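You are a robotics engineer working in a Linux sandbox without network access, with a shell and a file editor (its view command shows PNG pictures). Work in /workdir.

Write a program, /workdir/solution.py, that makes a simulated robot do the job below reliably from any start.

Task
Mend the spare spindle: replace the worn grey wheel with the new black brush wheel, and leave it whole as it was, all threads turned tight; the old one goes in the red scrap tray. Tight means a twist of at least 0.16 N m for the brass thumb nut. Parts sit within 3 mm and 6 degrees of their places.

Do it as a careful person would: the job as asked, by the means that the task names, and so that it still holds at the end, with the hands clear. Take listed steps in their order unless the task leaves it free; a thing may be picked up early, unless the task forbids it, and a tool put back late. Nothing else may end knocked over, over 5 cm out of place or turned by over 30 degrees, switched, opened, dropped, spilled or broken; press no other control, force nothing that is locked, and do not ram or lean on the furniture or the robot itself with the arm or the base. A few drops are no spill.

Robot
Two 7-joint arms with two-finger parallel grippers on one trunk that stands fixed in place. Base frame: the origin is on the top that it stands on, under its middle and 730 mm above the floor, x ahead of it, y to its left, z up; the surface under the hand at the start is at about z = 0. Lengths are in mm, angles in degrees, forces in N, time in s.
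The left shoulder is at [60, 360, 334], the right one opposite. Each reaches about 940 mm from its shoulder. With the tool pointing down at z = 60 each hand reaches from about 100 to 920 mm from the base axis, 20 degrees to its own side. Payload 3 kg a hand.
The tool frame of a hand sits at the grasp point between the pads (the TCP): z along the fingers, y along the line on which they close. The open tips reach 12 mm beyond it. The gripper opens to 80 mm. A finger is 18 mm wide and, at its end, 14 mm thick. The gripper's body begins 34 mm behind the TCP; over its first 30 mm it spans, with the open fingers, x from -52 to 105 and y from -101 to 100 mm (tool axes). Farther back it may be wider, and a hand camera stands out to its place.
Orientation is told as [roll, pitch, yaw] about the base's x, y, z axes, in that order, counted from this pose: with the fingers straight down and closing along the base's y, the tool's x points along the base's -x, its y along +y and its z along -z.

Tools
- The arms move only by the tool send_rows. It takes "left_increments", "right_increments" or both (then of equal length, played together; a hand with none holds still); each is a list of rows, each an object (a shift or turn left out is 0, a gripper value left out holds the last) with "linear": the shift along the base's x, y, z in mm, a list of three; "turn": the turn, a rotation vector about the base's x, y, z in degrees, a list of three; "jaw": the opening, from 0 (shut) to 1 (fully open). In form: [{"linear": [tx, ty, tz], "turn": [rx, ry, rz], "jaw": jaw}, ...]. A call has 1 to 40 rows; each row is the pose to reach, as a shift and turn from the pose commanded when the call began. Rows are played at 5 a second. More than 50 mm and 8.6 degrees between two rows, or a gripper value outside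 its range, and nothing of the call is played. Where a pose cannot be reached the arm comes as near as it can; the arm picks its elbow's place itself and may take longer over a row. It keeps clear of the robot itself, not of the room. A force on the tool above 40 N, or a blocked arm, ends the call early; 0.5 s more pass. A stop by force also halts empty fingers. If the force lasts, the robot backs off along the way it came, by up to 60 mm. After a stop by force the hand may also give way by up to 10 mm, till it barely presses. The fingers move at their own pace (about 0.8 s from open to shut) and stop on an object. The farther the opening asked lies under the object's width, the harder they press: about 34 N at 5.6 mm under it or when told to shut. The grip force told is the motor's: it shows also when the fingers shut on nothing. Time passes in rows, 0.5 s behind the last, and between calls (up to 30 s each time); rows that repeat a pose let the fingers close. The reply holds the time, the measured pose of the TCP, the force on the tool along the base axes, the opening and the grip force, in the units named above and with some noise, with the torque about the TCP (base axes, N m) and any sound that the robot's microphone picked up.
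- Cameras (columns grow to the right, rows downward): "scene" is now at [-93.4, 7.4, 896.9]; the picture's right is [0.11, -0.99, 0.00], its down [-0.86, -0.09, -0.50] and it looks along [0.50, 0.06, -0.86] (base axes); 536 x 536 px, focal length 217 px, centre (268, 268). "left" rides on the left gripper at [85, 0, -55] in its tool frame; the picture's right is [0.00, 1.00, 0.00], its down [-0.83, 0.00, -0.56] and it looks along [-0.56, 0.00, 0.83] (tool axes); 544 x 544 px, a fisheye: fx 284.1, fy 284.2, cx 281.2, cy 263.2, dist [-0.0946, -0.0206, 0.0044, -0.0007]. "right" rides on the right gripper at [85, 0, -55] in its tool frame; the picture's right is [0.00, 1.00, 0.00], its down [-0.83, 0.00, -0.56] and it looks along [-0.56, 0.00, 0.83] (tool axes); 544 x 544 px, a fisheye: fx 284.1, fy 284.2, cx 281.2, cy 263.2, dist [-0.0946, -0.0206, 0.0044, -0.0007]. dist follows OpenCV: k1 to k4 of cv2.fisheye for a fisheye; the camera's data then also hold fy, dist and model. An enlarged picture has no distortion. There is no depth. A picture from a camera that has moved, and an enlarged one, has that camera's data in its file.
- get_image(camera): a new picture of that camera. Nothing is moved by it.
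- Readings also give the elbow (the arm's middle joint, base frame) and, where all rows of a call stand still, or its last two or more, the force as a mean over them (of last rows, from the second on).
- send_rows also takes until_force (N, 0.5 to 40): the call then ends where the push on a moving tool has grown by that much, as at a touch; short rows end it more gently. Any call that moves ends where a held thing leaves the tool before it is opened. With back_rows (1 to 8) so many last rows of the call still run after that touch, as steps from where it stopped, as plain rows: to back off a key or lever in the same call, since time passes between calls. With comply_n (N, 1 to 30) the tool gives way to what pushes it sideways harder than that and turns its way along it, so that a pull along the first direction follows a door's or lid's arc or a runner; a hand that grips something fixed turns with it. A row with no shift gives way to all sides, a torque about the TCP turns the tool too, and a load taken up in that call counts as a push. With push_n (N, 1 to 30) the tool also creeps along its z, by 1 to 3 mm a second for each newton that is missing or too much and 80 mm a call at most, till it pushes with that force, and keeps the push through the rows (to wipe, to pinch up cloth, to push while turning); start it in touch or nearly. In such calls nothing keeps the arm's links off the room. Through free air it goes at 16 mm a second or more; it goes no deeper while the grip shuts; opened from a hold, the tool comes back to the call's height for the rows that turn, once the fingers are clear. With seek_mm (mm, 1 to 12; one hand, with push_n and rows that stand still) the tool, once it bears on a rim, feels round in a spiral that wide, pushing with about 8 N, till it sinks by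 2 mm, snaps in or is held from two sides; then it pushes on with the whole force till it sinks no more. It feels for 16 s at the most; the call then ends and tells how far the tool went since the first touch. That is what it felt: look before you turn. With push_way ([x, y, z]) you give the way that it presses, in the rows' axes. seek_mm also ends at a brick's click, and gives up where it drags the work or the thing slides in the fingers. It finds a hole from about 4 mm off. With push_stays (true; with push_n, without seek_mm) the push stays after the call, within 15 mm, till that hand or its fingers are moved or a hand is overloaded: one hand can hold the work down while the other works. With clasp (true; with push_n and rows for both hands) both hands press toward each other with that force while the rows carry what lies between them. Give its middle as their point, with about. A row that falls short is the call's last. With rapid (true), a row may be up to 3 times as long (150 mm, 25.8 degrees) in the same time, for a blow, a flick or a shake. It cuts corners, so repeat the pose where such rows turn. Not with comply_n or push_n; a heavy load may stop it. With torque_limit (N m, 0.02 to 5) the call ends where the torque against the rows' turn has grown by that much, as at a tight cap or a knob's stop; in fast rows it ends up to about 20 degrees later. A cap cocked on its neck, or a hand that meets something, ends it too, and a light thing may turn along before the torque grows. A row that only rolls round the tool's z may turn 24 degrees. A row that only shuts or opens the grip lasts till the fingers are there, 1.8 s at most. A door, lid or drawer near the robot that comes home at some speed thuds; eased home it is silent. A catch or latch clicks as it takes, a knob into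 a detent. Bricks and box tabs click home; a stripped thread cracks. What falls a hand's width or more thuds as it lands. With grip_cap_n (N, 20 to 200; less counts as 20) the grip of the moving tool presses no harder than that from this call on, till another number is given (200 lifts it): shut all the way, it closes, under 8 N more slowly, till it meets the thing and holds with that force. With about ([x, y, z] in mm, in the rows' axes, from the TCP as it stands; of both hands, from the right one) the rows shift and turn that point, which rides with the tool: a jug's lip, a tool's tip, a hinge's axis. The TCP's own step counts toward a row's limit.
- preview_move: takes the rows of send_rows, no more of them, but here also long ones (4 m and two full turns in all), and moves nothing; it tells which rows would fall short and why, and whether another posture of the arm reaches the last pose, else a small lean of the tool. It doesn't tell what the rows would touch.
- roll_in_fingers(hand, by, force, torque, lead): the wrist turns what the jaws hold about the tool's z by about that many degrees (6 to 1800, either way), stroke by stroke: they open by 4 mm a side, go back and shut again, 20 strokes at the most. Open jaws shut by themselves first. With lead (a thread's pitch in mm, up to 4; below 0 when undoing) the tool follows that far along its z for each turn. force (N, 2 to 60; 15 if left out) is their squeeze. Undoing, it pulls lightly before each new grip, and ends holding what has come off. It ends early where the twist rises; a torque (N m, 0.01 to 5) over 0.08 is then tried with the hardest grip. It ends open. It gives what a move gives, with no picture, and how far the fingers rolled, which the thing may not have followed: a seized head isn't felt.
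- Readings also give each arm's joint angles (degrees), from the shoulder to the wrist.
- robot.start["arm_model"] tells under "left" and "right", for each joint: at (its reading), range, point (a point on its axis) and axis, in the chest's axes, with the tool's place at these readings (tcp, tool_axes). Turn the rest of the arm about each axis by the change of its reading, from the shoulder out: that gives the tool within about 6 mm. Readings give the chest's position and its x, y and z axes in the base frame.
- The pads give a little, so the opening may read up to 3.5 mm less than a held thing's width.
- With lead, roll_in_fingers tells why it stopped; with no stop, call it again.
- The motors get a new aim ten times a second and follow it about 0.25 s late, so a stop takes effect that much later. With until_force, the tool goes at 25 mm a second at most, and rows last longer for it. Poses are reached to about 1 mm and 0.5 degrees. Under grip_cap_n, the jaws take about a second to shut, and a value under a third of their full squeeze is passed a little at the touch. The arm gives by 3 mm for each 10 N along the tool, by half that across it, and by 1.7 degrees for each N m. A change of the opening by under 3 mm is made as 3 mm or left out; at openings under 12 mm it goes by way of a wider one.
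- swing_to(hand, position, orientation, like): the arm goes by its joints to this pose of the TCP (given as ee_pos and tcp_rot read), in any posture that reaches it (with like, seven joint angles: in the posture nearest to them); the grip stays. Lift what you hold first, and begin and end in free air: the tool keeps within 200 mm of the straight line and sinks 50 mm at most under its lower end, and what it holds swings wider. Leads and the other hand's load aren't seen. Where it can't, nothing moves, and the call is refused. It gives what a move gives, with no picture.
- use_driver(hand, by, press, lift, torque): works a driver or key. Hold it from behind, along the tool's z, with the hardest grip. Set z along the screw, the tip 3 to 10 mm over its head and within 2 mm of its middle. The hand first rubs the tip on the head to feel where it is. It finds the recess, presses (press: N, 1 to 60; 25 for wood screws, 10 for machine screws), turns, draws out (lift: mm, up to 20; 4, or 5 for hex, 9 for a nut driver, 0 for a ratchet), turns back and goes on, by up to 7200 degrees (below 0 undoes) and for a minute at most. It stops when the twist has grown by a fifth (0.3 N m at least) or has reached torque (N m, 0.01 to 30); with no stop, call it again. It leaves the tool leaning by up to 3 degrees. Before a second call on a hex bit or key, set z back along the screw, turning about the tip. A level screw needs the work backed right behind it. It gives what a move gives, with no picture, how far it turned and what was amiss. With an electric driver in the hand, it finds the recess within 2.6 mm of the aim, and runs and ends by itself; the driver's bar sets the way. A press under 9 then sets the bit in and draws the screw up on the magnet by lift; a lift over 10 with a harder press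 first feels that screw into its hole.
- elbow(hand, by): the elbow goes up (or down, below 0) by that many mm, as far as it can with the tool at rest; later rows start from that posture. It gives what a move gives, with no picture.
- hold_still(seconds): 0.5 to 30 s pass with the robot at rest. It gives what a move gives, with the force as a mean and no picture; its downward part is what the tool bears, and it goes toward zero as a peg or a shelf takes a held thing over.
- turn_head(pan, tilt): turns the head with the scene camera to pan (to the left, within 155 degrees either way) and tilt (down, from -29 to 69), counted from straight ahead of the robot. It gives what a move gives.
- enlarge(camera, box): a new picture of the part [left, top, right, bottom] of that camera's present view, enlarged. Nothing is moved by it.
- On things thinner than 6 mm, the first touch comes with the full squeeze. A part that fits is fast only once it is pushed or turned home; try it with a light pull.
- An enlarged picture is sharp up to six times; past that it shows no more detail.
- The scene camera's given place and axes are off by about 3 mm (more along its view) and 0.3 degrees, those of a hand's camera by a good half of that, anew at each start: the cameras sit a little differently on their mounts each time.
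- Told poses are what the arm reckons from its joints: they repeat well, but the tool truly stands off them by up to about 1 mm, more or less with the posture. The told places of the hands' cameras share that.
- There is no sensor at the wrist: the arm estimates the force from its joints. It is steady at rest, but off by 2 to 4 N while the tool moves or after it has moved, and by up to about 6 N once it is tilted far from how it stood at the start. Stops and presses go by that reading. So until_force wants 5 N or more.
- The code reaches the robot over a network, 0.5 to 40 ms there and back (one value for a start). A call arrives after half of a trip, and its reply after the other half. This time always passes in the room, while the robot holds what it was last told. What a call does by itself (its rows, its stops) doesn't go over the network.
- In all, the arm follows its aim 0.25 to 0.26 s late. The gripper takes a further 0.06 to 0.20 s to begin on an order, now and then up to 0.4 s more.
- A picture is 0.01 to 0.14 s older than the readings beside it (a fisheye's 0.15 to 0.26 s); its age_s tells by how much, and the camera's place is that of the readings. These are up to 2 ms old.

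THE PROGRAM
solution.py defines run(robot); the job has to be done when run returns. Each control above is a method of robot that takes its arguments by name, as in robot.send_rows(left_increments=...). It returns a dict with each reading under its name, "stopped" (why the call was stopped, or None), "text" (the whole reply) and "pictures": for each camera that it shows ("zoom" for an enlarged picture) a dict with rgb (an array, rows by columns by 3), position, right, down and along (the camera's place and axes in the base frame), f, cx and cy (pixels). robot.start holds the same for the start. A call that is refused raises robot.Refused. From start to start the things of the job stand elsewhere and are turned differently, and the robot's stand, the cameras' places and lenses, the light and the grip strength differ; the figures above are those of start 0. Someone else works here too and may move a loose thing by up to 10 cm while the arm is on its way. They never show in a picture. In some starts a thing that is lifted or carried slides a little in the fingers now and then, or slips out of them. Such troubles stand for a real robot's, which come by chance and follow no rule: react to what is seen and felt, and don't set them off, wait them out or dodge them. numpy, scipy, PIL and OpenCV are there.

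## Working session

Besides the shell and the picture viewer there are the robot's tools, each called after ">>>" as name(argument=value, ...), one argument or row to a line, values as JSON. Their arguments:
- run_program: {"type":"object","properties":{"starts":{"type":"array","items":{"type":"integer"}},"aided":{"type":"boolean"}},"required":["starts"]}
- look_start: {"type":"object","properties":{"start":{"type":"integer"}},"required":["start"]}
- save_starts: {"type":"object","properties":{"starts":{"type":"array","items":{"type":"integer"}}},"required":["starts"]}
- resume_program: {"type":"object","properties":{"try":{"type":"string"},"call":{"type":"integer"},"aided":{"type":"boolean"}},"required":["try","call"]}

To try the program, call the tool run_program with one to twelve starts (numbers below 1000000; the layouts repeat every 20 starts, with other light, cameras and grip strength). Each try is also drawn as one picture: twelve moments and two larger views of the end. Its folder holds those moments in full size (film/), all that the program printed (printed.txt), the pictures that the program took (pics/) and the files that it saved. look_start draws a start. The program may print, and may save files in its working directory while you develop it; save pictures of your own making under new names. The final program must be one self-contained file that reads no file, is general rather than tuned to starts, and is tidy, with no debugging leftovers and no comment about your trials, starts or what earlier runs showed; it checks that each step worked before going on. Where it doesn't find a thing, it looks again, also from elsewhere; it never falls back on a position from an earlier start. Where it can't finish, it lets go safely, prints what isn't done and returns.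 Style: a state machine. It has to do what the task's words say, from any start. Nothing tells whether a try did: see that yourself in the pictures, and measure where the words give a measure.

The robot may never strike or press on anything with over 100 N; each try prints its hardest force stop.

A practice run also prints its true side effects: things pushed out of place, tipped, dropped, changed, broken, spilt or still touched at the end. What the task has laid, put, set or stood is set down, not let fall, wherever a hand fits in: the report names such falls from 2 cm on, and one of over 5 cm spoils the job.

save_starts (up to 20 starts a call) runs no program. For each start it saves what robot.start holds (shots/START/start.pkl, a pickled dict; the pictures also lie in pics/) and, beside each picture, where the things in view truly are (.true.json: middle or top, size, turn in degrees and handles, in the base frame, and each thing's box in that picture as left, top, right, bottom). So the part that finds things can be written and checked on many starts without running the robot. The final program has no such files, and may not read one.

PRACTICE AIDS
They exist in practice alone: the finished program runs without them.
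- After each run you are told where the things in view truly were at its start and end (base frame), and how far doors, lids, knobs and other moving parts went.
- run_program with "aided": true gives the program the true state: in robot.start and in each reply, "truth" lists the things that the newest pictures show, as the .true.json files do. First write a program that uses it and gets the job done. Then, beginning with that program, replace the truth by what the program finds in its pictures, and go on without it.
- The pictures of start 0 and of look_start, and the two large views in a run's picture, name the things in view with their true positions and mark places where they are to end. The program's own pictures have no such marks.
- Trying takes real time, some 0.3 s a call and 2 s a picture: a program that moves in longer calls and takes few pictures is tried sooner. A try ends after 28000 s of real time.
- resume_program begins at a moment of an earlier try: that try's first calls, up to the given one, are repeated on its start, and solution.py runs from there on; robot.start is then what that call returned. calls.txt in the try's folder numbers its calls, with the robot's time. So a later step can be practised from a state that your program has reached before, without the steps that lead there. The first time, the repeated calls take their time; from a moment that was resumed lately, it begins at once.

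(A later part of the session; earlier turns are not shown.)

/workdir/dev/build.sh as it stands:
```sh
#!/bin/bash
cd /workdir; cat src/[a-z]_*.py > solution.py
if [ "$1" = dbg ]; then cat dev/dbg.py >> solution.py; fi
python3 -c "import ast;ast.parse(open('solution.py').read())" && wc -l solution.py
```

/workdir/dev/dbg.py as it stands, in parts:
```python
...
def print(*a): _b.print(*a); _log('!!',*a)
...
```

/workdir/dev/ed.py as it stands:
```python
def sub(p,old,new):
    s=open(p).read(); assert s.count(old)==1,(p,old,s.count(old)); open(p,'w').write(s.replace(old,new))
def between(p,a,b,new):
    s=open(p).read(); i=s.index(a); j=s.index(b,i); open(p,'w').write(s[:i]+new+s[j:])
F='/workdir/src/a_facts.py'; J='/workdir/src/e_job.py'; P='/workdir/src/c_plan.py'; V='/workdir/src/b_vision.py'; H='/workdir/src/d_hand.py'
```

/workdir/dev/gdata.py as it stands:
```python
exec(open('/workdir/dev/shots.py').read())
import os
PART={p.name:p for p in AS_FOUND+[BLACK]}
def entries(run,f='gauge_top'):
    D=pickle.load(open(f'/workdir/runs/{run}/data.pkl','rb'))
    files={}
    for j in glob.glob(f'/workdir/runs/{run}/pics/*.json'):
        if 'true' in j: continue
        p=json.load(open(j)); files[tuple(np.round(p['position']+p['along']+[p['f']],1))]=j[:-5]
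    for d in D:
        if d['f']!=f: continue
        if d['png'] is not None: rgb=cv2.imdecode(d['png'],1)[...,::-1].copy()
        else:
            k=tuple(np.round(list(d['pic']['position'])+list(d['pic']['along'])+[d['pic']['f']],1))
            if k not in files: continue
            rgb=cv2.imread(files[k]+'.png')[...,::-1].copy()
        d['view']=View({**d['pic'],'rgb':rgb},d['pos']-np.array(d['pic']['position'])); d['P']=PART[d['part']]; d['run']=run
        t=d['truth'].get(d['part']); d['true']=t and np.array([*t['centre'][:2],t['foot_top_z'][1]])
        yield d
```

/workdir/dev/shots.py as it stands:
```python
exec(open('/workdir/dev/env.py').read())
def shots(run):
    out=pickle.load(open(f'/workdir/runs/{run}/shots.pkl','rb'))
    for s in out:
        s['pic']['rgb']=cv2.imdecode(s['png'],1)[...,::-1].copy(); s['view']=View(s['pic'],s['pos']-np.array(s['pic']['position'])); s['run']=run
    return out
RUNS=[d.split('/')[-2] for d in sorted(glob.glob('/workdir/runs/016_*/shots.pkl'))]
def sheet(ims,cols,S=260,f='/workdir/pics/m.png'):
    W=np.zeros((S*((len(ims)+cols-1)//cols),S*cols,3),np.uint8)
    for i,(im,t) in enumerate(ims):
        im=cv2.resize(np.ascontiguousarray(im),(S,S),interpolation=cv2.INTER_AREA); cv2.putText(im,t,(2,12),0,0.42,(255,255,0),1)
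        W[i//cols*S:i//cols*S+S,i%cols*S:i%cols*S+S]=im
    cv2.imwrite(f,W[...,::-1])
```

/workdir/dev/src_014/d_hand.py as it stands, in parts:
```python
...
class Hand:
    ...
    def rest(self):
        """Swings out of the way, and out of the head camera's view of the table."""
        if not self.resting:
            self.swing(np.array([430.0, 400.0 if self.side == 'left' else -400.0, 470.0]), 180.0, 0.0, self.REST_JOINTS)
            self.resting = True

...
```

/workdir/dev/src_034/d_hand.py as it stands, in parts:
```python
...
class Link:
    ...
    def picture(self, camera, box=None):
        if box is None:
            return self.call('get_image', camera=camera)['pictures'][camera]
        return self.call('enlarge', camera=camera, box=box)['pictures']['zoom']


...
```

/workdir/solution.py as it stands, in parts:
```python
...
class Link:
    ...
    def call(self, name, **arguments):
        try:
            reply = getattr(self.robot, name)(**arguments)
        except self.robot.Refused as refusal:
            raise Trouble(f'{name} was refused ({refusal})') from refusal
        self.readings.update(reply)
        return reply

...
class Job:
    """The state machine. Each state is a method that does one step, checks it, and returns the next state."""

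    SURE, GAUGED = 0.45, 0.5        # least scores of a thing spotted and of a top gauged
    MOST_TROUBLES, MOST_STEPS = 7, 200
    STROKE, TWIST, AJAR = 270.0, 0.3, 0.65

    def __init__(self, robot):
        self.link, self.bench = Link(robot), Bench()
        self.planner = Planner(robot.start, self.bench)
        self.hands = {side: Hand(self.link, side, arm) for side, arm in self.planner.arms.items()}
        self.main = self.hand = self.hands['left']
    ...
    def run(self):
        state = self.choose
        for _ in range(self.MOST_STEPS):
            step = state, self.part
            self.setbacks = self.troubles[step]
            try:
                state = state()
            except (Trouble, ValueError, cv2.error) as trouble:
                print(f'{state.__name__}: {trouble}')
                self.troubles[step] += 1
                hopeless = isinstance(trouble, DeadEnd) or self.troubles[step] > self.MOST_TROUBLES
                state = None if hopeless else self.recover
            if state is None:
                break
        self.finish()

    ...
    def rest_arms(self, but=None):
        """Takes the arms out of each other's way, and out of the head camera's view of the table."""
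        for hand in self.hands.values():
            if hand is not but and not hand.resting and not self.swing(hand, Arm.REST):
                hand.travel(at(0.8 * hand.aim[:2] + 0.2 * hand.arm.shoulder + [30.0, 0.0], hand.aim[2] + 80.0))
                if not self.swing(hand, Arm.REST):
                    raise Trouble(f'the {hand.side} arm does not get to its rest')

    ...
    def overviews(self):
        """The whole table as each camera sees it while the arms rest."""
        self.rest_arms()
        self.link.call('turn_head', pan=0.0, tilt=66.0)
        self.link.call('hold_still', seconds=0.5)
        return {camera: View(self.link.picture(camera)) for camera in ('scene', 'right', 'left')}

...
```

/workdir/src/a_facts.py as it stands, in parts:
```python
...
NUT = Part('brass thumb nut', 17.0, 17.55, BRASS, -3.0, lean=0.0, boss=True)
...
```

>>> run_program(
  starts=[292,313,300,301,302,303,314,315,317,318,319,312],
  aided=true,
)

```text
start 292: the program ran to its end; ended at 729 s after 521 calls; force stops 0; side effects: none; picture: runs/038_start292/film.png
truly, at the start (base frame, mm): black brush wheel middle [111.0, -218.0, 15.0], turned 70.0 degrees; brown brush wheel middle [235.0, 5.0, 85.0], turned -90.0 degrees; calico mop middle [235.0, 5.0, 131.0], turned -90.0 degrees; clamp flange middle [235.0, 5.0, 151.0], turned -90.0 degrees; brass thumb nut middle [235.0, 5.0, 164.0], turned -90.0 degrees; worn grey wheel middle [235.0, 5.0, 55.0], turned -90.0 degrees; spindle scrap top [325.0, 335.0, 4.0], turned -90.0 degrees; leaflet middle [510.0, 12.0, 133.0], turned -96.0 degrees; red scrap tray middle [325.0, 335.0, 15.0], turned -90.0 degrees
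truly, at the end (base frame, mm): black brush wheel middle [234.0, 5.0, 55.0], turned 41.0 degrees; brown brush wheel middle [235.0, 5.0, 85.0], turned -90.0 degrees; red spacer middle [236.0, 5.0, 108.0], turned -90.0 degrees; calico mop middle [235.0, 5.0, 131.0], turned -120.0 degrees; clamp flange middle [235.0, 5.0, 151.0], turned -90.0 degrees; brass thumb nut middle [235.0, 5.0, 164.0], turned -77.0 degrees; worn grey wheel middle [320.0, 335.0, 19.0], turned -90.0 degrees; spindle scrap top [325.0, 335.0, 4.0], turned -90.0 degrees
park: forced slip clamp flange r 337 z 34
lift_off: forced slip brown brush wheel r 2 z 158
lift_off: forced slip brown brush wheel r 2 z 153
lift_off: forced slip brown brush wheel r 2 z 129
The spindle is mended.

start 313: the program ran to its end; ended at 779 s after 563 calls; force stops 0; side effects: none; picture: runs/038_start313/film.png
truly, at the start (base frame, mm): black brush wheel middle [266.0, -272.0, 15.0], turned -67.0 degrees; brown brush wheel middle [285.0, -95.0, 85.0], turned -90.0 degrees; calico mop middle [285.0, -95.0, 131.0], turned -90.0 degrees; clamp flange middle [285.0, -95.0, 151.0], turned -90.0 degrees; brass thumb nut middle [285.0, -95.0, 164.0], turned -90.0 degrees; worn grey wheel middle [285.0, -95.0, 55.0], turned -90.0 degrees; spindle scrap top [375.0, 235.0, 4.0], turned -90.0 degrees; leaflet middle [606.0, -195.0, 133.0], turned -85.0 degrees; red scrap tray middle [375.0, 235.0, 15.0], turned -90.0 degrees
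truly, at the end (base frame, mm): black brush wheel middle [285.0, -96.0, 55.0], turned -58.0 degrees; brown brush wheel middle [285.0, -95.0, 85.0], turned 143.0 degrees; calico mop middle [285.0, -95.0, 131.0], turned -73.0 degrees; clamp flange middle [285.0, -95.0, 151.0], turned -90.0 degrees; brass thumb nut middle [285.0, -95.0, 164.0], turned -135.0 degrees; worn grey wheel middle [374.0, 239.0, 19.0], turned -165.0 degrees; spindle scrap top [375.0, 235.0, 4.0], turned -90.0 degrees
park: forced slip brass thumb nut r 159 z 14
park: forced slip brown brush wheel r 440 z 218
put_on: forced slip brown brush wheel r 2 z 196
put_on: forced slip calico mop r 217 z 220
The spindle is mended.

start 300: the program ran to its end; ended at 828 s after 576 calls; force stops 0; side effects: none; picture: runs/038_start300/film.png
truly, at the start (base frame, mm): black brush wheel middle [199.0, -290.0, 15.0], turned -84.0 degrees; brown brush wheel middle [185.0, -45.0, 85.0], turned -90.0 degrees; calico mop middle [185.0, -45.0, 131.0], turned -90.0 degrees; clamp flange middle [185.0, -45.0, 151.0], turned -90.0 degrees; brass thumb nut middle [185.0, -45.0, 164.0], turned -90.0 degrees; worn grey wheel middle [185.0, -45.0, 55.0], turned -90.0 degrees; spindle scrap top [275.0, 285.0, 4.0], turned -90.0 degrees; leaflet middle [507.0, -148.0, 133.0], turned -93.0 degrees; red scrap tray middle [275.0, 285.0, 15.0], turned -90.0 degrees
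truly, at the end (base frame, mm): black brush wheel middle [185.0, -45.0, 55.0], turned -53.0 degrees; brown brush wheel middle [185.0, -45.0, 85.0], turned -70.0 degrees; calico mop middle [185.0, -45.0, 131.0], turned -80.0 degrees; clamp flange middle [185.0, -45.0, 151.0], turned -100.0 degrees; brass thumb nut middle [185.0, -45.0, 164.0], turned -43.0 degrees; worn grey wheel middle [270.0, 285.0, 19.0], turned -105.0 degrees; spindle scrap top [275.0, 285.0, 4.0], turned -90.0 degrees
park: forced slip clamp flange r 385 z 29
scrap: forced slip worn grey wheel r 25 z 207
lift_off: forced slip worn grey wheel r 3 z 104
pick_up: forced slip black brush wheel r 243 z 54
The spindle is mended.

start 301: the program ran to its end; ended at 781 s after 577 calls; force stops 0; side effects: none; picture: runs/038_start301/film.png
truly, at the start (base frame, mm): black brush wheel middle [191.0, -198.0, 15.0], turned -28.0 degrees; brown brush wheel middle [285.0, 5.0, 85.0], turned -90.0 degrees; calico mop middle [285.0, 5.0, 131.0], turned -90.0 degrees; clamp flange middle [285.0, 5.0, 151.0], turned -90.0 degrees; brass thumb nut middle [285.0, 5.0, 164.0], turned -90.0 degrees; worn grey wheel middle [285.0, 5.0, 55.0], turned -90.0 degrees; spindle scrap top [375.0, 335.0, 4.0], turned -90.0 degrees; leaflet middle [567.0, -142.0, 133.0], turned -74.0 degrees; red scrap tray middle [375.0, 335.0, 15.0], turned -90.0 degrees
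truly, at the end (base frame, mm): black brush wheel middle [285.0, 5.0, 55.0], turned 22.0 degrees; brown brush wheel middle [285.0, 5.0, 85.0], turned -86.0 degrees; calico mop middle [285.0, 5.0, 131.0], turned -110.0 degrees; clamp flange middle [285.0, 5.0, 151.0], turned -89.0 degrees; brass thumb nut middle [285.0, 5.0, 164.0], turned -150.0 degrees; worn grey wheel middle [371.0, 335.0, 19.0], turned -118.0 degrees; spindle scrap top [375.0, 335.0, 4.0], turned -90.0 degrees
park: forced slip red spacer r 149 z 201
lift_off: forced slip brown brush wheel r 2 z 202
put_on: forced slip brown brush wheel r 2 z 202
lift_off: forced slip brown brush wheel r 2 z 158
pick_up: the brass thumb nut is not under the hand
The spindle is mended.

start 302: the program ran to its end; ended at 818 s after 583 calls; force stops 0; side effects: spindle nut was dropped, not set down; spindle black was dropped, not set down; picture: runs/038_start302/film.png
truly, at the start (base frame, mm): black brush wheel middle [266.0, -331.0, 15.0], turned -44.0 degrees; brown brush wheel middle [235.0, -45.0, 85.0], turned -90.0 degrees; calico mop middle [235.0, -45.0, 131.0], turned -90.0 degrees; clamp flange middle [235.0, -45.0, 151.0], turned -90.0 degrees; brass thumb nut middle [235.0, -45.0, 164.0], turned -90.0 degrees; worn grey wheel middle [235.0, -45.0, 55.0], turned -90.0 degrees; spindle scrap top [325.0, 285.0, 4.0], turned -90.0 degrees; leaflet middle [554.0, -1.0, 133.0], turned -98.0 degrees
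truly, at the end (base frame, mm): black brush wheel middle [235.0, -45.0, 55.0], turned -54.0 degrees; brown brush wheel middle [235.0, -45.0, 85.0], turned -80.0 degrees; red spacer middle [235.0, -45.0, 108.0], turned -58.0 degrees; calico mop middle [235.0, -45.0, 131.0], turned -75.0 degrees; clamp flange middle [235.0, -45.0, 151.0], turned -81.0 degrees; brass thumb nut middle [235.0, -45.0, 164.0], turned 43.0 degrees; worn grey wheel middle [321.0, 283.0, 19.0], turned -71.0 degrees; spindle scrap top [325.0, 285.0, 4.0], turned -90.0 degrees
park: the brass thumb nut slipped out
park: forced slip clamp flange r 172 z 48
put_on: forced slip black brush wheel r 2 z 204
put_on: forced slip black brush wheel r 2 z 203
put_on: forced slip black brush wheel r 2 z 203
The spindle is mended.

start 303: the program ran to its end; ended at 742 s after 514 calls; force stops 0; side effects: none; picture: runs/038_start303/film.png
truly, at the start (base frame, mm): black brush wheel middle [403.0, -383.0, 15.0], turned 179.0 degrees; brown brush wheel middle [285.0, -145.0, 85.0], turned -90.0 degrees; calico mop middle [285.0, -145.0, 131.0], turned -90.0 degrees; clamp flange middle [285.0, -145.0, 151.0], turned -90.0 degrees; brass thumb nut middle [285.0, -145.0, 164.0], turned -90.0 degrees; worn grey wheel middle [285.0, -145.0, 55.0], turned -90.0 degrees; spindle scrap top [375.0, 185.0, 4.0], turned -90.0 degrees; leaflet middle [619.0, -228.0, 133.0], turned -93.0 degrees
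truly, at the end (base frame, mm): black brush wheel middle [285.0, -145.0, 55.0], turned 115.0 degrees; brown brush wheel middle [285.0, -145.0, 85.0], turned -79.0 degrees; calico mop middle [285.0, -146.0, 131.0], turned -104.0 degrees; clamp flange middle [285.0, -145.0, 151.0], turned -70.0 degrees; brass thumb nut middle [285.0, -145.0, 164.0], turned -2.0 degrees; worn grey wheel middle [370.0, 185.0, 19.0], turned -90.0 degrees; spindle scrap top [375.0, 185.0, 4.0], turned -90.0 degrees
park: forced slip brass thumb nut r 209 z 36
lift_off: forced slip calico mop r 2 z 188
lift_off: forced slip calico mop r 2 z 202
park: forced slip calico mop r 385 z 37
The spindle is mended.

start 314: the program ran to its end; ended at 826 s after 603 calls; force stops 0; side effects: none; picture: runs/038_start314/film.png
truly, at the start (base frame, mm): black brush wheel middle [267.0, -194.0, 15.0], turned -64.0 degrees; brown brush wheel middle [235.0, -45.0, 85.0], turned -90.0 degrees; calico mop middle [235.0, -45.0, 131.0], turned -90.0 degrees; clamp flange middle [235.0, -45.0, 151.0], turned -90.0 degrees; brass thumb nut middle [235.0, -45.0, 164.0], turned -90.0 degrees; worn grey wheel middle [235.0, -45.0, 55.0], turned -90.0 degrees; spindle scrap top [325.0, 285.0, 4.0], turned -90.0 degrees; leaflet middle [486.0, -74.0, 133.0], turned -88.0 degrees
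truly, at the end (base frame, mm): black brush wheel middle [235.0, -46.0, 55.0], turned 6.0 degrees; brown brush wheel middle [235.0, -45.0, 85.0], turned -86.0 degrees; red spacer middle [236.0, -45.0, 108.0], turned -97.0 degrees; calico mop middle [235.0, -45.0, 131.0], turned -86.0 degrees; clamp flange middle [235.0, -45.0, 151.0], turned -98.0 degrees; brass thumb nut middle [235.0, -45.0, 164.0], turned -142.0 degrees; worn grey wheel middle [322.0, 283.0, 19.0], turned -89.0 degrees; spindle scrap top [325.0, 285.0, 4.0], turned -90.0 degrees
park: forced slip brass thumb nut r 49 z 190
fetch: forced slip brass thumb nut r 149 z 220
fetch: the fingers missed the brass thumb nut
park: forced slip brass thumb nut r 441 z 57
put_on: forced slip brown brush wheel r 3 z 204
The spindle is mended.

start 315: the program ran to its end; ended at 857 s after 614 calls; force stops 0; side effects: none; picture: runs/038_start315/film.png
truly, at the start (base frame, mm): black brush wheel middle [272.0, -266.0, 15.0], turned 27.0 degrees; brown brush wheel middle [235.0, -45.0, 85.0], turned -90.0 degrees; calico mop middle [235.0, -45.0, 131.0], turned -90.0 degrees; clamp flange middle [235.0, -45.0, 151.0], turned -90.0 degrees; brass thumb nut middle [235.0, -45.0, 164.0], turned -90.0 degrees; worn grey wheel middle [235.0, -45.0, 55.0], turned -90.0 degrees; spindle scrap top [325.0, 285.0, 4.0], turned -90.0 degrees; leaflet middle [513.0, -53.0, 133.0], turned -92.0 degrees
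truly, at the end (base frame, mm): black brush wheel middle [236.0, -45.0, 55.0], turned -15.0 degrees; brown brush wheel middle [235.0, -45.0, 85.0], turned -90.0 degrees; red spacer middle [235.0, -45.0, 108.0], turned -96.0 degrees; calico mop middle [235.0, -45.0, 131.0], turned -79.0 degrees; clamp flange middle [235.0, -45.0, 151.0], turned -80.0 degrees; brass thumb nut middle [235.0, -45.0, 164.0], turned -38.0 degrees; worn grey wheel middle [331.0, 281.0, 19.0], turned -76.0 degrees; spindle scrap top [325.0, 285.0, 4.0], turned -90.0 degrees
park: forced slip clamp flange r 191 z 17
park: forced slip calico mop r 201 z 75
scrap: forced slip worn grey wheel r 342 z 106
put_on: the black brush wheel slipped out
pick_up: forced slip red spacer r 594 z 66
start_nut: the brass thumb nut slipped out
The spindle is mended.

start 317: the program ran to its end; ended at 707 s after 499 calls; force stops 0; side effects: none; picture: runs/038_start317/film.png
truly, at the start (base frame, mm): black brush wheel middle [337.0, -343.0, 15.0], turned 106.0 degrees; brown brush wheel middle [235.0, -195.0, 85.0], turned -90.0 degrees; calico mop middle [235.0, -195.0, 131.0], turned -90.0 degrees; clamp flange middle [235.0, -195.0, 151.0], turned -90.0 degrees; brass thumb nut middle [235.0, -195.0, 164.0], turned -90.0 degrees; worn grey wheel middle [235.0, -195.0, 55.0], turned -90.0 degrees; spindle scrap top [325.0, 135.0, 4.0], turned -90.0 degrees; leaflet middle [523.0, -200.0, 133.0], turned -92.0 degrees
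truly, at the end (base frame, mm): black brush wheel middle [235.0, -195.0, 55.0], turned -174.0 degrees; brown brush wheel middle [236.0, -195.0, 85.0], turned -90.0 degrees; calico mop middle [235.0, -195.0, 131.0], turned -100.0 degrees; clamp flange middle [235.0, -195.0, 151.0], turned -81.0 degrees; brass thumb nut middle [235.0, -195.0, 164.0], turned 128.0 degrees; worn grey wheel middle [324.0, 138.0, 19.0], turned -165.0 degrees; spindle scrap top [325.0, 135.0, 4.0], turned -90.0 degrees
park: forced slip red spacer r 388 z 210
The spindle is mended.

start 318: the program ran to its end; ended at 744 s after 518 calls; force stops 0; side effects: none; picture: runs/038_start318/film.png
truly, at the start (base frame, mm): black brush wheel middle [280.0, -274.0, 15.0], turned -180.0 degrees; brown brush wheel middle [235.0, -45.0, 85.0], turned -90.0 degrees; calico mop middle [235.0, -45.0, 131.0], turned -90.0 degrees; clamp flange middle [235.0, -45.0, 151.0], turned -90.0 degrees; brass thumb nut middle [235.0, -45.0, 164.0], turned -90.0 degrees; worn grey wheel middle [235.0, -45.0, 55.0], turned -90.0 degrees; spindle scrap top [325.0, 285.0, 4.0], turned -90.0 degrees; leaflet middle [502.0, -202.0, 133.0], turned -93.0 degrees
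truly, at the end (base frame, mm): black brush wheel middle [235.0, -46.0, 55.0], turned 139.0 degrees; brown brush wheel middle [236.0, -45.0, 85.0], turned -79.0 degrees; red spacer middle [235.0, -45.0, 108.0], turned -68.0 degrees; calico mop middle [236.0, -45.0, 131.0], turned 30.0 degrees; clamp flange middle [235.0, -45.0, 151.0], turned -100.0 degrees; brass thumb nut middle [235.0, -45.0, 164.0], turned -1.0 degrees; worn grey wheel middle [321.0, 284.0, 19.0], turned -90.0 degrees; spindle scrap top [325.0, 285.0, 4.0], turned -90.0 degrees
park: forced slip brass thumb nut r 122 z 198
park: forced slip brass thumb nut r 371 z 61
put_on: forced slip red spacer r 3 z 204
The spindle is mended.

start 319: the program ran to its end; ended at 784 s after 552 calls; force stops 0; side effects: spindle worn was dropped, not set down; picture: runs/038_start319/film.png
truly, at the start (base frame, mm): black brush wheel middle [252.0, -357.0, 15.0], turned 124.0 degrees; brown brush wheel middle [285.0, -145.0, 85.0], turned -90.0 degrees; calico mop middle [285.0, -145.0, 131.0], turned -90.0 degrees; clamp flange middle [285.0, -145.0, 151.0], turned -90.0 degrees; brass thumb nut middle [285.0, -145.0, 164.0], turned -90.0 degrees; worn grey wheel middle [285.0, -145.0, 55.0], turned -90.0 degrees; spindle scrap top [375.0, 185.0, 4.0], turned -90.0 degrees; leaflet middle [512.0, -200.0, 133.0], turned -84.0 degrees
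truly, at the end (base frame, mm): black brush wheel middle [285.0, -145.0, 55.0], turned 154.0 degrees; brown brush wheel middle [285.0, -145.0, 85.0], turned -45.0 degrees; calico mop middle [285.0, -145.0, 131.0], turned -50.0 degrees; clamp flange middle [286.0, -145.0, 151.0], turned -90.0 degrees; brass thumb nut middle [285.0, -145.0, 164.0], turned -120.0 degrees; worn grey wheel middle [379.0, 187.0, 19.0], turned -90.0 degrees; spindle scrap top [375.0, 185.0, 4.0], turned -90.0 degrees
park: forced slip brown brush wheel r 170 z 211
scrap: forced slip worn grey wheel r 346 z 129
put_on: forced slip black brush wheel r 3 z 203
put_on: forced slip clamp flange r 2 z 203
The spindle is mended.

start 312: the program ran to its end; ended at 433 s after 315 calls; force stops 0; side effects: spindle worn was dropped, not set down; picture: runs/038_start312/film.png
truly, at the start (base frame, mm): black brush wheel middle [111.0, -218.0, 15.0], turned 70.0 degrees; brown brush wheel middle [235.0, 5.0, 85.0], turned -90.0 degrees; calico mop middle [235.0, 5.0, 131.0], turned -90.0 degrees; clamp flange middle [235.0, 5.0, 151.0], turned -90.0 degrees; brass thumb nut middle [235.0, 5.0, 164.0], turned -90.0 degrees; worn grey wheel middle [235.0, 5.0, 55.0], turned -90.0 degrees; spindle scrap top [325.0, 335.0, 4.0], turned -90.0 degrees; leaflet middle [510.0, 12.0, 133.0], turned -96.0 degrees
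truly, at the end (base frame, mm): black brush wheel middle [269.0, -130.0, 17.0], turned -16.0 degrees; brown brush wheel middle [150.0, 155.0, 15.0], turned -120.0 degrees; red spacer middle [325.0, 190.0, 8.0], turned -179.0 degrees; calico mop middle [325.0, -300.0, 15.0], turned -30.0 degrees; clamp flange middle [535.0, 365.0, 5.0], turned 0.0 degrees; brass thumb nut middle [292.0, -163.0, 9.0], turned -137.0 degrees; worn grey wheel middle [328.0, 339.0, 19.0], turned -90.0 degrees; spindle scrap top [325.0, 335.0, 4.0], turned -90.0 degrees
scrap: forced slip worn grey wheel r 347 z 197
put_on: forced slip black brush wheel r 48 z 220
take_off: the fingers missed the black brush wheel
examine: the black brush wheel lies upside down
examine: the black brush wheel lies upside down
Not done: the black brush wheel is not on the spindle; the brown brush wheel is not on the spindle; the red spacer is not on the spindle; the calico mop is not on the spindle; the clamp flange is not on the spindle; the brass thumb nut is not on the spindle; the nut is not tight
```

```bash
cd /workdir; grep -v 'spot_\|gauge_top' runs/038_start302/log.txt | awk '/== lift_off brass/{f=1} f' | head -60 | cut -c1-200 | sed 's/brass thumb //; s/  */ /g'
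```

```text
== lift_off nut t=136 call 90
 #91 136s send l {'until_force': 14.0} p [235.1, -44.7, 186.2] F [-0.8, 3.0, 0.3] w 34.6 ff 40.6 
== park nut t=136 call 91
 #93 139s send l p [345.0, 56.1, 216.3] F [-0.8, 0.2, 0.8] w 0.0 ff 31.9 heard: thud | stopped in row 7 (left hand): the held thing left the tool; the commanded pose is now the measured one
!! park: the nut slipped out
== recover nut t=139 call 93
 #94 140s send l p [345.1, 56.0, 216.4] F [-0.6, 0.0, 1.4] w 16.0 ff 0.1 
 #95 140s send l p [345.0, 56.1, 219.9] F [-0.8, 1.1, 1.5] w 16.0 ff 0.1 
!! TRUTH nut [342.0, -51.0, 9.0] tilt 180 [0.0, 17.0] hand [345. 56.1 219.9]
== search nut t=140 call 96
== examine nut t=144 call 99
 #101 146s send l p [344.6, 55.8, 339.9] F [-2.2, 1.6, 1.0] w 16.0 ff 0.1 
 #102 147s swin l p [340.8, -49.4, 340.1] F [-1.8, 1.0, 0.0] w 16.0 ff 0.1 ('q', [45, 0, 4, 116, 18, 80, 43], 'dq', 5) 
 #104 148s send l p [341.1, -48.8, 219.9] F [-1.8, 0.8, 2.2] w 80.0 ff 0.0 
 #110 155s send l p [461.7, -129.1, 220.4] F [-1.0, 2.3, 2.4] w 80.0 ff 0.0 
 #114 158s send l p [301.2, 71.7, 219.4] F [-1.3, 0.6, 1.4] w 80.0 ff 0.1 
!! fit_pose #116 nut 1.77 [341. -50.6 8.8] tilt 180 bearing -90 true ([342.0, -51.0, 9.0], 180)
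== fetch nut t=159 call 116
 #118 166s send l p [301.2, 71.7, 340.8] F [-1.9, 1.3, 0.6] w 80.0 ff 0.1 
 #119 168s swin l p [342.5, -49.7, 339.8] F [-2.5, 0.2, 0.5] w 80.0 ff 0.0 ('q', [56, -7, -10, 128, 32, 66, -109], 'dq', 2) 
 #121 169s send l p [343.1, -49.6, 220.1] F [-1.2, 1.3, -2.0] w 80.0 ff 0.1 
 #122 171s send l p [341.8, -50.4, 68.7] F [-1.6, 1.3, 0.1] w 45.1 ff 0.0 
 #123 171s send l p [341.8, -50.0, 61.5] F [0.4, 0.0, -0.4] w 45.1 ff 0.1 
 #124 174s send l {'until_force': 8.0} p [342.1, -49.7, 20.0] F [1.0, 0.1, 0.2] w 45.1 ff 0.2 
 #125 175s send l {'until_force': 6.0} p [342.3, -49.4, 16.3] F [0.1, -0.4, 1.0] w 45.1 ff 0.1 
 #126 176s send l p [342.3, -49.4, 16.3] F [0.2, -0.5, 0.9] w 34.9 ff 40.7 
 #127 178s send l {'until_force': 14.0} p [341.7, -49.3, 41.0] F [2.2, -1.1, -0.1] w 34.9 ff 40.6 
 #128 180s send l p [341.3, -49.2, 219.8] F [1.2, 1.4, -1.5] w 34.9 ff 40.7 
== park nut t=180 call 128
 #130 181s send l p [341.5, -48.7, 340.0] F [-1.3, 1.9, -2.5] w 34.9 ff 41.5 
 #131 188s swin l p [532.3, 385.8, 340.3] F [-1.4, 1.1, 0.2] w 34.9 ff 41.5 ('q', [-1, -24, 2, 153, 81, 16, 87], 'dq', 1) 
 #133 189s send l p [532.9, 385.8, 220.1] F [-1.7, 4.0, -0.3] w 34.9 ff 41.6 
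 #134 191s send l p [533.0, 386.1, 105.9] F [-0.8, 1.1, -1.0] w 34.9 ff 40.9 
 #135 192s send l p [532.0, 385.8, 61.3] F [-1.4, -0.5, 0.1] w 34.9 ff 40.9 
 #136 194s send l {'until_force': 8.0} p [532.7, 385.4, 20.7] F [0.3, 1.0, 2.3] w 34.9 ff 41.2 stopped in row 9 (left hand): the force on the tool changed by as much as was asked; the commanded pose
 #137 196s send l p [532.6, 385.3, 20.7] F [0.3, 0.8, 2.0] w 80.0 ff 0.0 
 #138 198s send l p [532.1, 385.6, 220.2] F [-2.2, 0.7, 3.2] w 80.0 ff 0.1 
== examine nut t=198 call 138
 #140 199s send l p [532.8, 385.7, 340.4] F [-1.4, 1.1, 0.5] w 80.0 ff 0.1 
 #141 201s swin l p [534.9, 386.1, 339.5] F [-1.7, -0.1, 0.4] w 80.0 ff 0.2 ('q', [-9, -10, -2, 129, 24, 67, 68], 'dq', 1) 
 #143 202s send l p [535.1, 386.5, 219.8] F [0.4, 1.5, -0.5] w 80.0 ff 0.0 
 #149 207s send l p [385.5, 433.4, 220.1] F [0.4, 0.8, 0.2] w 80.0 ff 0.0 
 #153 211s send l p [546.4, 470.7, 219.8] F [-0.9, 2.7, 1.6] w 80.0 ff 0.1 
!! fit_pose #155 nut 1.29 [506.1 394.5 8.5] tilt 1 bearing 127 true ([507.0, 395.0, 9.0], 0)
== take_off clamp flange t=212 call 155
 #157 218s send l p [545.3, 471.2, 340.5] F [-4.0, 2.6, 0.4] w 80.0 ff 0.1 
 #158 221s swin l p [236.5, -44.6, 339.7] F [-3.6, 2.4, 0.6] w 80.0 ff 0.1 ('q', [24, -2, 27, 122, 35, 94, 42], 'dq', 29) 
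 #160 222s send l p [236.9, -45.2, 220.3] F [-1.9, 1.7, -0.2] w 80.0 ff 0.0 
 #161 223s send l p [236.8, -44.5, 187.5] F [-3.0, 3.8, -0.5] w 80.0 ff 0.2 
 #162 225s send l {'until_force': 12.0} p [237.1, -44.6, 162.1] F [-1.5, 1.6, 2.9] w 80.0 ff 0.1 
 #163 227s send l p [237.1, -44.6, 162.2] F [-1.6, 1.5, 3.1] w 46.7 ff 40.7 
== lift_off clamp flange t=227 call 163
 #164 228s send l {'until_force': 14.0} p [237.2, -44.6, 188.5] F [-0.6, -0.2, -1.5] w 46.7 ff 41.4 
== park clamp flange t=228 call 164
 #166 232s send l p [360.2, 72.7, 219.9] F [-1.0, 0.7, -1.2] w 46.4 ff 39.1 
 #167 234s send l p [359.9, 73.2, 61.3] F [1.2, 2.3, -0.9] w 46.4 ff 40.0 
 #168 236s send l {'until_force': 8.0} p [360.6, 72.3, 33.6] F [-1.5, 2.3, -0.6] w 55.4 ff 0.0 
!! park: forced slip clamp flange r 172 z 48
== recover clamp flange t=236 call 168
 #169 237s send l p [360.5, 72.3, 33.6] F [-1.3, 2.1, -0.4] w 71.4 ff 0.1 
```

```bash
cd /workdir; for s in 302 319 313 315 300; do echo "--- $s"; grep '^==\|^!!' runs/038_start$s/log.txt | grep -A3 'slip' | grep -v '^--\|recover' | cut -c1-130 | sed 's/brass thumb //; s/ brush wheel//; s/  */ /g; s/hand \[.*//' | grep -v '^== search'; done; grep -v 'spot_' runs/038_start302/log.txt | awk '/== pick_up brass/{f=1} f' | head -48 | cut -c1-170 | sed 's/brass thumb //; s/  */ /g'
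```

```text
--- 302
!! park: the nut slipped out
!! TRUTH nut [342.0, -51.0, 9.0] tilt 180 [0.0, 17.0] 
!! park: forced slip clamp flange r 172 z 48
!! TRUTH clamp flange [360.0, 69.0, 5.0] tilt 0 [0.0, 9.0] 
!! put_on: forced slip black r 2 z 204
!! TRUTH black [235.0, -45.0, 55.0] tilt 0 [40.0, 70.0] 
!! put_on: forced slip black r 2 z 203
!! TRUTH black [235.0, -45.0, 55.0] tilt 0 [40.0, 70.0] 
!! put_on: forced slip black r 2 z 203
!! TRUTH black [235.0, -45.0, 55.0] tilt 0 [40.0, 70.0] 
--- 319
!! park: forced slip brown r 170 z 211
!! TRUTH brown [347.0, -3.0, 23.0] tilt 11 [-3.0, 50.0] 
!! scrap: forced slip worn grey wheel r 346 z 129
!! TRUTH worn grey wheel [379.0, 187.0, 19.0] tilt 0 [4.0, 34.0] 
!! put_on: forced slip black r 3 z 203
!! TRUTH black [285.0, -145.0, 55.0] tilt 0 [40.0, 70.0] 
!! put_on: forced slip clamp flange r 2 z 203
!! TRUTH clamp flange [285.0, -145.0, 151.0] tilt 0 [146.0, 155.0] 
--- 313
!! park: forced slip nut r 159 z 14
!! TRUTH nut [395.0, 20.0, 9.0] tilt 0 [0.0, 17.0] 
!! park: forced slip brown r 440 z 218
!! TRUTH brown [529.0, 276.0, 15.0] tilt 0 [0.0, 30.0] 
!! put_on: forced slip brown r 2 z 196
!! TRUTH brown [285.0, -95.0, 85.0] tilt 0 [70.0, 100.0] 
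!! put_on: forced slip calico mop r 217 z 220
!! TRUTH calico mop [449.0, 49.0, 23.0] tilt 11 [-4.0, 51.0] 
--- 315
!! park: forced slip clamp flange r 191 z 17
!! TRUTH clamp flange [290.0, 140.0, 5.0] tilt 0 [0.0, 9.0] 
!! park: forced slip calico mop r 201 z 75
!! TRUTH calico mop [149.0, 141.0, 15.0] tilt 0 [0.0, 30.0] 
!! scrap: forced slip worn grey wheel r 342 z 106
!! TRUTH worn grey wheel [331.0, 281.0, 19.0] tilt 0 [4.0, 34.0] 
!! put_on: the black slipped out
!! TRUTH black [272.0, -276.0, 15.0] tilt 0 [0.0, 30.0] 
!! pick_up: forced slip red spacer r 594 z 66
!! TRUTH red spacer [497.0, 485.0, 8.0] tilt 0 [0.0, 16.0] 
!! start_nut: the nut slipped out
!! TRUTH nut [497.0, 302.0, 9.0] tilt 0 [0.0, 17.0] 
--- 300
!! park: forced slip clamp flange r 385 z 29
!! TRUTH clamp flange [500.0, 174.0, 5.0] tilt 0 [0.0, 9.0] 
!! scrap: forced slip worn grey wheel r 25 z 207
!! TRUTH worn grey wheel [185.0, -45.0, 55.0] tilt 0 [40.0, 70.0] 
!! lift_off: forced slip worn grey wheel r 3 z 104
!! TRUTH worn grey wheel [185.0, -45.0, 55.0] tilt 0 [40.0, 70.0] 
!! pick_up: forced slip black r 243 z 54
!! TRUTH black [199.0, -290.0, 15.0] tilt 0 [0.0, 30.0] 
== pick_up nut t=636 call 495
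 #497 637s send l p [236.4, -43.9, 340.1] F [-2.2, 0.5, -0.2] w 80.0 ff 0.0 
 #498 643s swin l p [505.9, 394.6, 339.6] F [-3.2, -1.1, -0.3] w 80.0 ff 0.2 ('q', [-2, -18, -3, 136, -1, 61, -184], 'dq', 3) 
 #500 644s send l p [506.0, 394.8, 220.3] F [-2.5, 1.5, 2.3] w 80.0 ff 0.1 
 #503 647s send l p [504.5, 394.2, 59.1] F [-1.8, 0.8, -0.6] w 80.0 ff 0.0 
 gauge_top #505 nut 0.95 [505.7 395.4 16.7] err [-1.3 0.4 -0.3] tilt 0 0.1s
 #506 649s send l p [505.9, 395.5, 39.2] F [-2.2, 2.1, 0.1] w 80.0 ff 0.1 
 #507 650s send l {'until_force': 8.0} p [506.2, 395.6, 18.3] F [0.1, 2.5, 0.0] w 80.0 ff 0.1 
 #508 652s send l {'until_force': 6.0} p [505.9, 395.5, 13.9] F [-0.1, 2.5, 0.5] w 80.0 ff 0.1 
 #509 653s send l p [505.9, 395.6, 13.9] F [-0.4, 2.5, 0.6] w 35.2 ff 40.9 
 #510 654s send l {'until_force': 14.0} p [505.5, 395.4, 38.7] F [-0.3, 2.8, 0.1] w 35.2 ff 41.1 
 #511 657s send l p [505.3, 394.5, 219.7] F [-1.3, 1.9, -0.8] w 35.2 ff 40.8 
== start_nut nut t=657 call 511
 #513 662s send l p [234.7, -45.0, 219.8] F [-0.4, 2.3, 0.5] w 35.2 ff 40.8 
 gauge_top #515 nut 0.92 [233.6 -45.4 223.1] err [-0.4 0.6 0.1] tilt 0 0.1s
 #516 664s send l p [235.9, -44.7, 183.8] F [-1.3, 1.4, 0.2] w 35.2 ff 41.1 
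 #517 666s send l {'until_force': 5.0} p [235.7, -44.2, 179.7] F [-0.2, 0.7, 1.7] w 35.2 ff 41.1 stopped in row 5 (left hand): the force on the tool changed by as much 
 #518 671s send l {'push_n': 5.0} p [235.0, -43.9, 178.0] F [0.4, 3.9, 3.0] w 35.2 ff 40.5 
 #519 672s send l {'until_force': 6.0} p [235.0, -43.9, 178.0] F [0.7, 2.1, -0.4] w 35.2 ff 41.4 stopped in row 5 (left hand): the force on the tool changed by as much 
 #520 674s send l p [235.0, -44.0, 178.0] F [0.6, 1.5, -0.2] w 52.2 ff 0.1 
== tighten nut t=674 call 520
 #521 675s send l p [234.3, -43.5, 220.5] F [-1.2, 0.5, 0.7] w 52.2 ff 0.1 
 #523 676s send l p [234.5, -43.3, 340.1] F [-3.4, 2.1, 0.4] w 52.2 ff 0.0 
 #524 678s swin l p [231.3, -45.9, 340.1] F [-1.1, 0.7, 0.9] w 52.2 ff 0.0 ('q', [67, -19, 0, 138, 0, 61, -183], 'dq', 1) 
 #526 679s send l p [230.9, -45.3, 220.1] F [-2.1, 3.7, 0.3] w 80.0 ff 0.0 
 gauge_top #528 nut 0.91 [234.8 -44.2 180.3] err [-0.2 0.8 -0.7] tilt 0 0.1s
 #529 681s send l p [234.9, -44.9, 196.1] F [-2.1, 2.1, 0.5] w 51.8 ff 0.1 
 #530 683s send l {'until_force': 10.0} p [235.0, -45.3, 177.4] F [-1.8, 1.3, 0.6] w 51.8 ff 0.0 
 #531 686s send l p [234.8, -45.1, 177.4] F [-1.5, 0.7, -0.8] w 51.8 ff 0.0 
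 #532 687s send l p [234.5, -44.5, 177.2] F [-1.3, 4.1, 0.4] w 35.2 ff 40.6 
 #533 690s send l p [235.6, -45.2, 175.9] F [0.9, 2.9, -0.3] w 35.2 ff 41.0 
 #534 691s send l p [234.4, -44.9, 175.8] F [-1.6, 2.5, 0.2] w 52.2 ff 0.0 
 #535 694s send l p [234.7, -44.6, 176.1] F [-0.8, 1.8, 2.4] w 52.2 ff 0.0 
 #536 695s send l p [234.8, -44.4, 175.9] F [-1.5, 6.3, 3.4] w 35.2 ff 41.2 
 #537 698s send l p [235.4, -44.6, 174.9] F [2.3, 0.2, 1.9] w 35.2 ff 41.0 
 #538 700s send l p [235.2, -44.8, 174.9] F [-1.4, -0.9, 1.7] w 52.2 ff 0.1 
 #539 702s send l p [235.0, -44.6, 175.1] F [-2.5, 2.4, 2.6] w 52.2 ff 0.0 
 #540 704s send l p [234.8, -44.5, 174.8] F [-2.4, 3.1, 2.2] w 35.2 ff 41.4 
 #541 707s send l p [235.5, -45.0, 173.5] F [2.6, 2.6, 1.8] w 35.2 ff 40.3 
 #542 708s send l p [234.4, -44.9, 173.4] F [-0.8, 2.7, 0.8] w 52.2 ff 0.0 
 #543 711s send l p [235.0, -45.4, 173.8] F [-1.4, 2.3, 0.4] w 52.2 ff 0.2 
 #544 712s send l p [234.5, -44.5, 173.4] F [-2.2, 4.1, 0.4] w 35.2 ff 40.9 
 #545 715s send l p [235.3, -45.0, 172.3] F [2.0, 2.8, 0.0] w 35.2 ff 40.8 
 #546 716s send l p [234.7, -45.0, 172.0] F [-1.5, 2.5, -0.1] w 52.2 ff 0.0 
 #547 719s send l p [235.1, -44.8, 171.4] F [-1.8, 1.5, 0.9] w 52.2 ff 0.0 
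 #548 721s send l p [235.0, -44.5, 171.6] F [-2.1, 5.5, 2.2] w 35.2 ff 40.8 
 #549 724s send l p [235.3, -44.7, 170.3] F [1.5, 2.7, 0.6] w 35.2 ff 41.2 
 #550 725s send l p [234.4, -44.7, 170.4] F [-1.9, 2.9, 0.1] w 52.2 ff 0.1 
```

```bash
cd /workdir; grep -B7 -A14 'not under the hand' runs/038_start301/log.txt | grep -v 'send\|swin' | cut -c1-150; cat > /tmp/t.py <<'E'
exec(open('/workdir/dev/gdata.py').read())
ims=[]
for d in entries('038_start301'):
    if d['part']==NUT.name and d['state']=='pick_up':
        print(d['call'],d['out'],d['centre'],d['true']); ims.append(cv2.resize(d['view'].picture['rgb'][...,::-1],(400,400)))
cv2.imwrite('/workdir/pics/m.png',np.hstack(ims))
E
python3 /tmp/t.py; grep -h 'gauge_top' runs/03[3-8]_start*/log.txt | awk '{n=NF; for(i=1;i<=NF;i++) if ($i ~ /^[01]\.[0-9][0-9]$/) {print $(i-1), $i; break}}' | sort -k1,1 -k2,2n | awk '{c[$1]++; if (c[$1]<=14) s[$1]=s[$1]" "$2} END{for(k in s) print k, c[k], s[k]}'
```

```text
== pick_up brass thumb nut t=569 call 456
    spot_part #463 brass thumb nut 0.96 [430. 160.  17.] err [-0.  0.  0.] tilt 0 0.0s
    gauge_top #466 brass thumb nut 0.31 [430.6 150.   26.7] err [-68.4 -22.    9.7] tilt 0 0.1s
!! pick_up: the brass thumb nut is not under the hand
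== recover brass thumb nut t=580 call 466
!! TRUTH brass thumb nut [499.0, 172.0, 9.0] tilt 0 [0.0, 17.0] hand [427.4 162.4 219.9]
== examine brass thumb nut t=583 call 470
    spot_patch #477 brass thumb nut 0.99 [498.4 174.4   8.8] err [-0.6  2.4 -8.2] tilt 0 0.2s
!! fit_pose #487 brass thumb nut 1.32 [498.9 172.4   8.8] tilt 3 bearing 104 true ([499.0, 172.0, 9.0], 0)
== pick_up brass thumb nut t=598 call 487
466 (np.float64(0.3111111111111111), array([430.63, 149.97,  26.68])) [429.99 160.01  17.  ] [499. 172.  17.]
497 (np.float64(0.9333333333333333), array([499.03, 172.21,  16.55])) [498.9 172.4  17. ] [499. 172.  17.]
flange 128  0.31 0.36 0.69 0.77 0.77 0.80 0.81 0.81 0.83 0.84 0.84 0.86 0.86 0.86
spacer 133  0.40 0.43 0.77 0.80 0.81 0.83 0.84 0.84 0.84 0.84 0.84 0.84 0.84 0.84
mop 125  0.82 0.84 0.91 0.92 0.93 0.93 0.93 0.93 0.94 0.94 0.94 0.94 0.94 0.94
wheel 290  0.34 0.47 0.83 0.84 0.84 0.84 0.84 0.84 0.84 0.86 0.86 0.86 0.86 0.86
nut 460  0.31 0.73 0.82 0.82 0.83 0.84 0.84 0.85 0.86 0.86 0.87 0.87 0.87 0.87
```

View /workdir/pics/m.png

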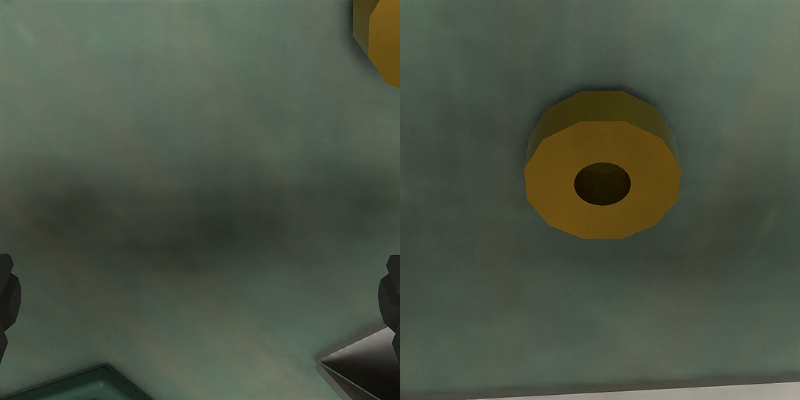

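```bash
cd /workdir; python3 - <<'E'
import glob,re,numpy as np
for f in sorted(glob.glob('runs/0[23][0-9]_start*/log.txt')):
    st=''
    for l in open(f):
        if l.startswith('=='): st=l.split()[1]
        m=re.match(r'\s+gauge_top #(\d+) ([a-z ]+) ([\d.-]+) \[.*?\] err (\[(.*?)\]|None) tilt (\S+)',l)
        if m and 0.3<float(m[3])<0.76: print(f[5:17],m[1],st,m[2][-12:],m[3],m[4],m[6])
E
```

```text
020_start46/ 25 sight_shaft ss thumb nut 0.72 [ 0.2  2.  -0.3] 0
027_start182 319 pick_up clamp flange 0.68 [-0.3 -0.1  1. ] 0
033_start252 631 pick_up clamp flange 0.31 [-71.8 -41.3   4.6] 0
034_start273 746 put_on red spacer 0.43 [-0.8 -0.6  9.9] 0
037_start267 465 put_on red spacer 0.40 [ 0.1 -1.6 12.7] 0
037_start268 478 search clamp flange 0.69 [ 0.1 -0.3  1.3] 0
037_start289 147 search clamp flange 0.36 [-88.6 -73.  139.6] 0
037_start289 388 search  brush wheel 0.34 [  72.3 -110.9   59. ] 6
037_start293 695 search ss thumb nut 0.73 [  0.8  -0.5 -10.6] 0
038_start301 466 pick_up ss thumb nut 0.31 [-68.4 -22.    9.7] 0
038_start312 265 search  brush wheel 0.47 [-35.7 135.6  19. ] 173
```

```bash
cd /workdir; grep ' roll l' runs/038_start30[0-3]/log.txt runs/038_start31[3-5]/log.txt | cut -d: -f2- | cut -c1-420 | sed 's/ p \[.*ff [0-9.]*//' | head -24; grep -h -o 'heard: [a-z ,]*' runs/03[3-8]_start*/log.txt | sort | uniq -c
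```

```text
  #548 770s roll l   fingers rolled: 180.0 | strokes: 3
  #549 784s roll l   fingers rolled: 41.0 | strokes: 2 | stopped: the twist at the wrist rose to the torque asked for
  #550 797s roll l   fingers rolled: 2.0 | strokes: 2 | stopped: the twist at the wrist rose to the torque asked for
  #547 710s roll l   fingers rolled: 180.0 | strokes: 2
  #548 732s roll l   fingers rolled: 17.0 | strokes: 2 | stopped: the twist at the wrist rose to the torque asked for
  #549 744s roll l   fingers rolled: 0.0 | strokes: 2 | stopped: the twist at the wrist rose to the torque asked for
  #555 748s roll l   fingers rolled: 180.0 | strokes: 2
  #556 774s roll l   fingers rolled: 111.0 | strokes: 3 | stopped: the twist at the wrist rose to the torque asked for
  #557 786s roll l   fingers rolled: 1.0 | strokes: 2 | stopped: the twist at the wrist rose to the torque asked for
  #489 676s roll l   fingers rolled: 180.0 | strokes: 2
  #490 697s roll l   fingers rolled: 21.0 | strokes: 2 | stopped: the twist at the wrist rose to the torque asked for
  #491 718s roll l   fingers rolled: 1.0 | strokes: 2 | stopped: the twist at the wrist rose to the torque asked for
  #538 720s roll l   fingers rolled: 180.0 | strokes: 3
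  #539 745s roll l   fingers rolled: 103.0 | strokes: 3 | stopped: the twist at the wrist rose to the torque asked for
  #540 758s roll l   fingers rolled: 2.0 | strokes: 2 | stopped: the twist at the wrist rose to the torque asked for
  #575 761s roll l   fingers rolled: 180.0 | strokes: 2
  #576 784s roll l   fingers rolled: 22.0 | strokes: 2 | stopped: the twist at the wrist rose to the torque asked for
  #577 796s roll l   fingers rolled: 0.0 | strokes: 2 | stopped: the twist at the wrist rose to the torque asked for
  #587 812s roll l   fingers rolled: 135.0 | strokes: 3 | stopped: the twist at the wrist rose to the torque asked for
  #588 825s roll l   fingers rolled: 0.0 | strokes: 2 | stopped: the twist at the wrist rose to the torque asked for
     70 heard: thud
     14 heard: thud 
```

```bash
cd /workdir; cat > /tmp/e.py <<'E'
exec(open('/workdir/dev/ed.py').read())
sub(J,"SURE, GAUGED = 0.45, 0.5        #","SURE, GAUGED = 0.45, 0.55       #")
sub(J,"""        \"\"\"The whole table as each camera sees it while the arms rest.\"\"\"
        self.rest_arms()
        self.link.call('turn_head', pan=0.0, tilt=66.0)
""","""        \"\"\"The whole table as each camera sees it while the arms rest. After a setback the head looks another way.\"\"\"
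        self.rest_arms()
        self.link.call('turn_head', pan=(0.0, 15.0, -15.0)[self.setbacks % 3], tilt=66.0)
""")
sub(J,"except (Trouble, ValueError, cv2.error) as trouble:","except (Trouble, ValueError, LookupError, cv2.error) as trouble:")
E
python3 /tmp/e.py; dev/build.sh; awk 'length>120{print FILENAME": "FNR": "length}' solution.py; python3 - <<'E'
import ast,re,collections
src=open('/workdir/solution.py').read(); t=ast.parse(src)
words=collections.Counter(re.findall(r'[A-Za-z_]\w*',src))
names=set()
for n in ast.walk(t):
    if isinstance(n,(ast.FunctionDef,ast.ClassDef)): names.add(n.name)
    if isinstance(n,ast.Name) and isinstance(n.ctx,ast.Store): names.add(n.id)
    if isinstance(n,ast.Attribute) and isinstance(n.ctx,ast.Store): names.add(n.attr)
    if isinstance(n,ast.alias): names.add(n.asname or n.name)
print([n for n in names if words[n]<2])
for f in ast.walk(t):
    if isinstance(f,ast.FunctionDef):
        st={n.id for n in ast.walk(f) if isinstance(n,ast.Name) and isinstance(n.ctx,ast.Store)}|{a.arg for a in f.args.args}
        ld={n.id for n in ast.walk(f) if isinstance(n,ast.Name) and isinstance(n.ctx,ast.Load)}
        u=st-ld-{'_','self'}
        if u: print(f.name,u)
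E
grep -n -i 'open(\|trial\|start [0-9]\|debug\|pickle\|truth\|earlier' solution.py
```

```text
1883 solution.py
[]
488:        return optimize.minimize(lambda trial: -support(trial, plans).sum(), pose, method='Nelder-Mead',
```

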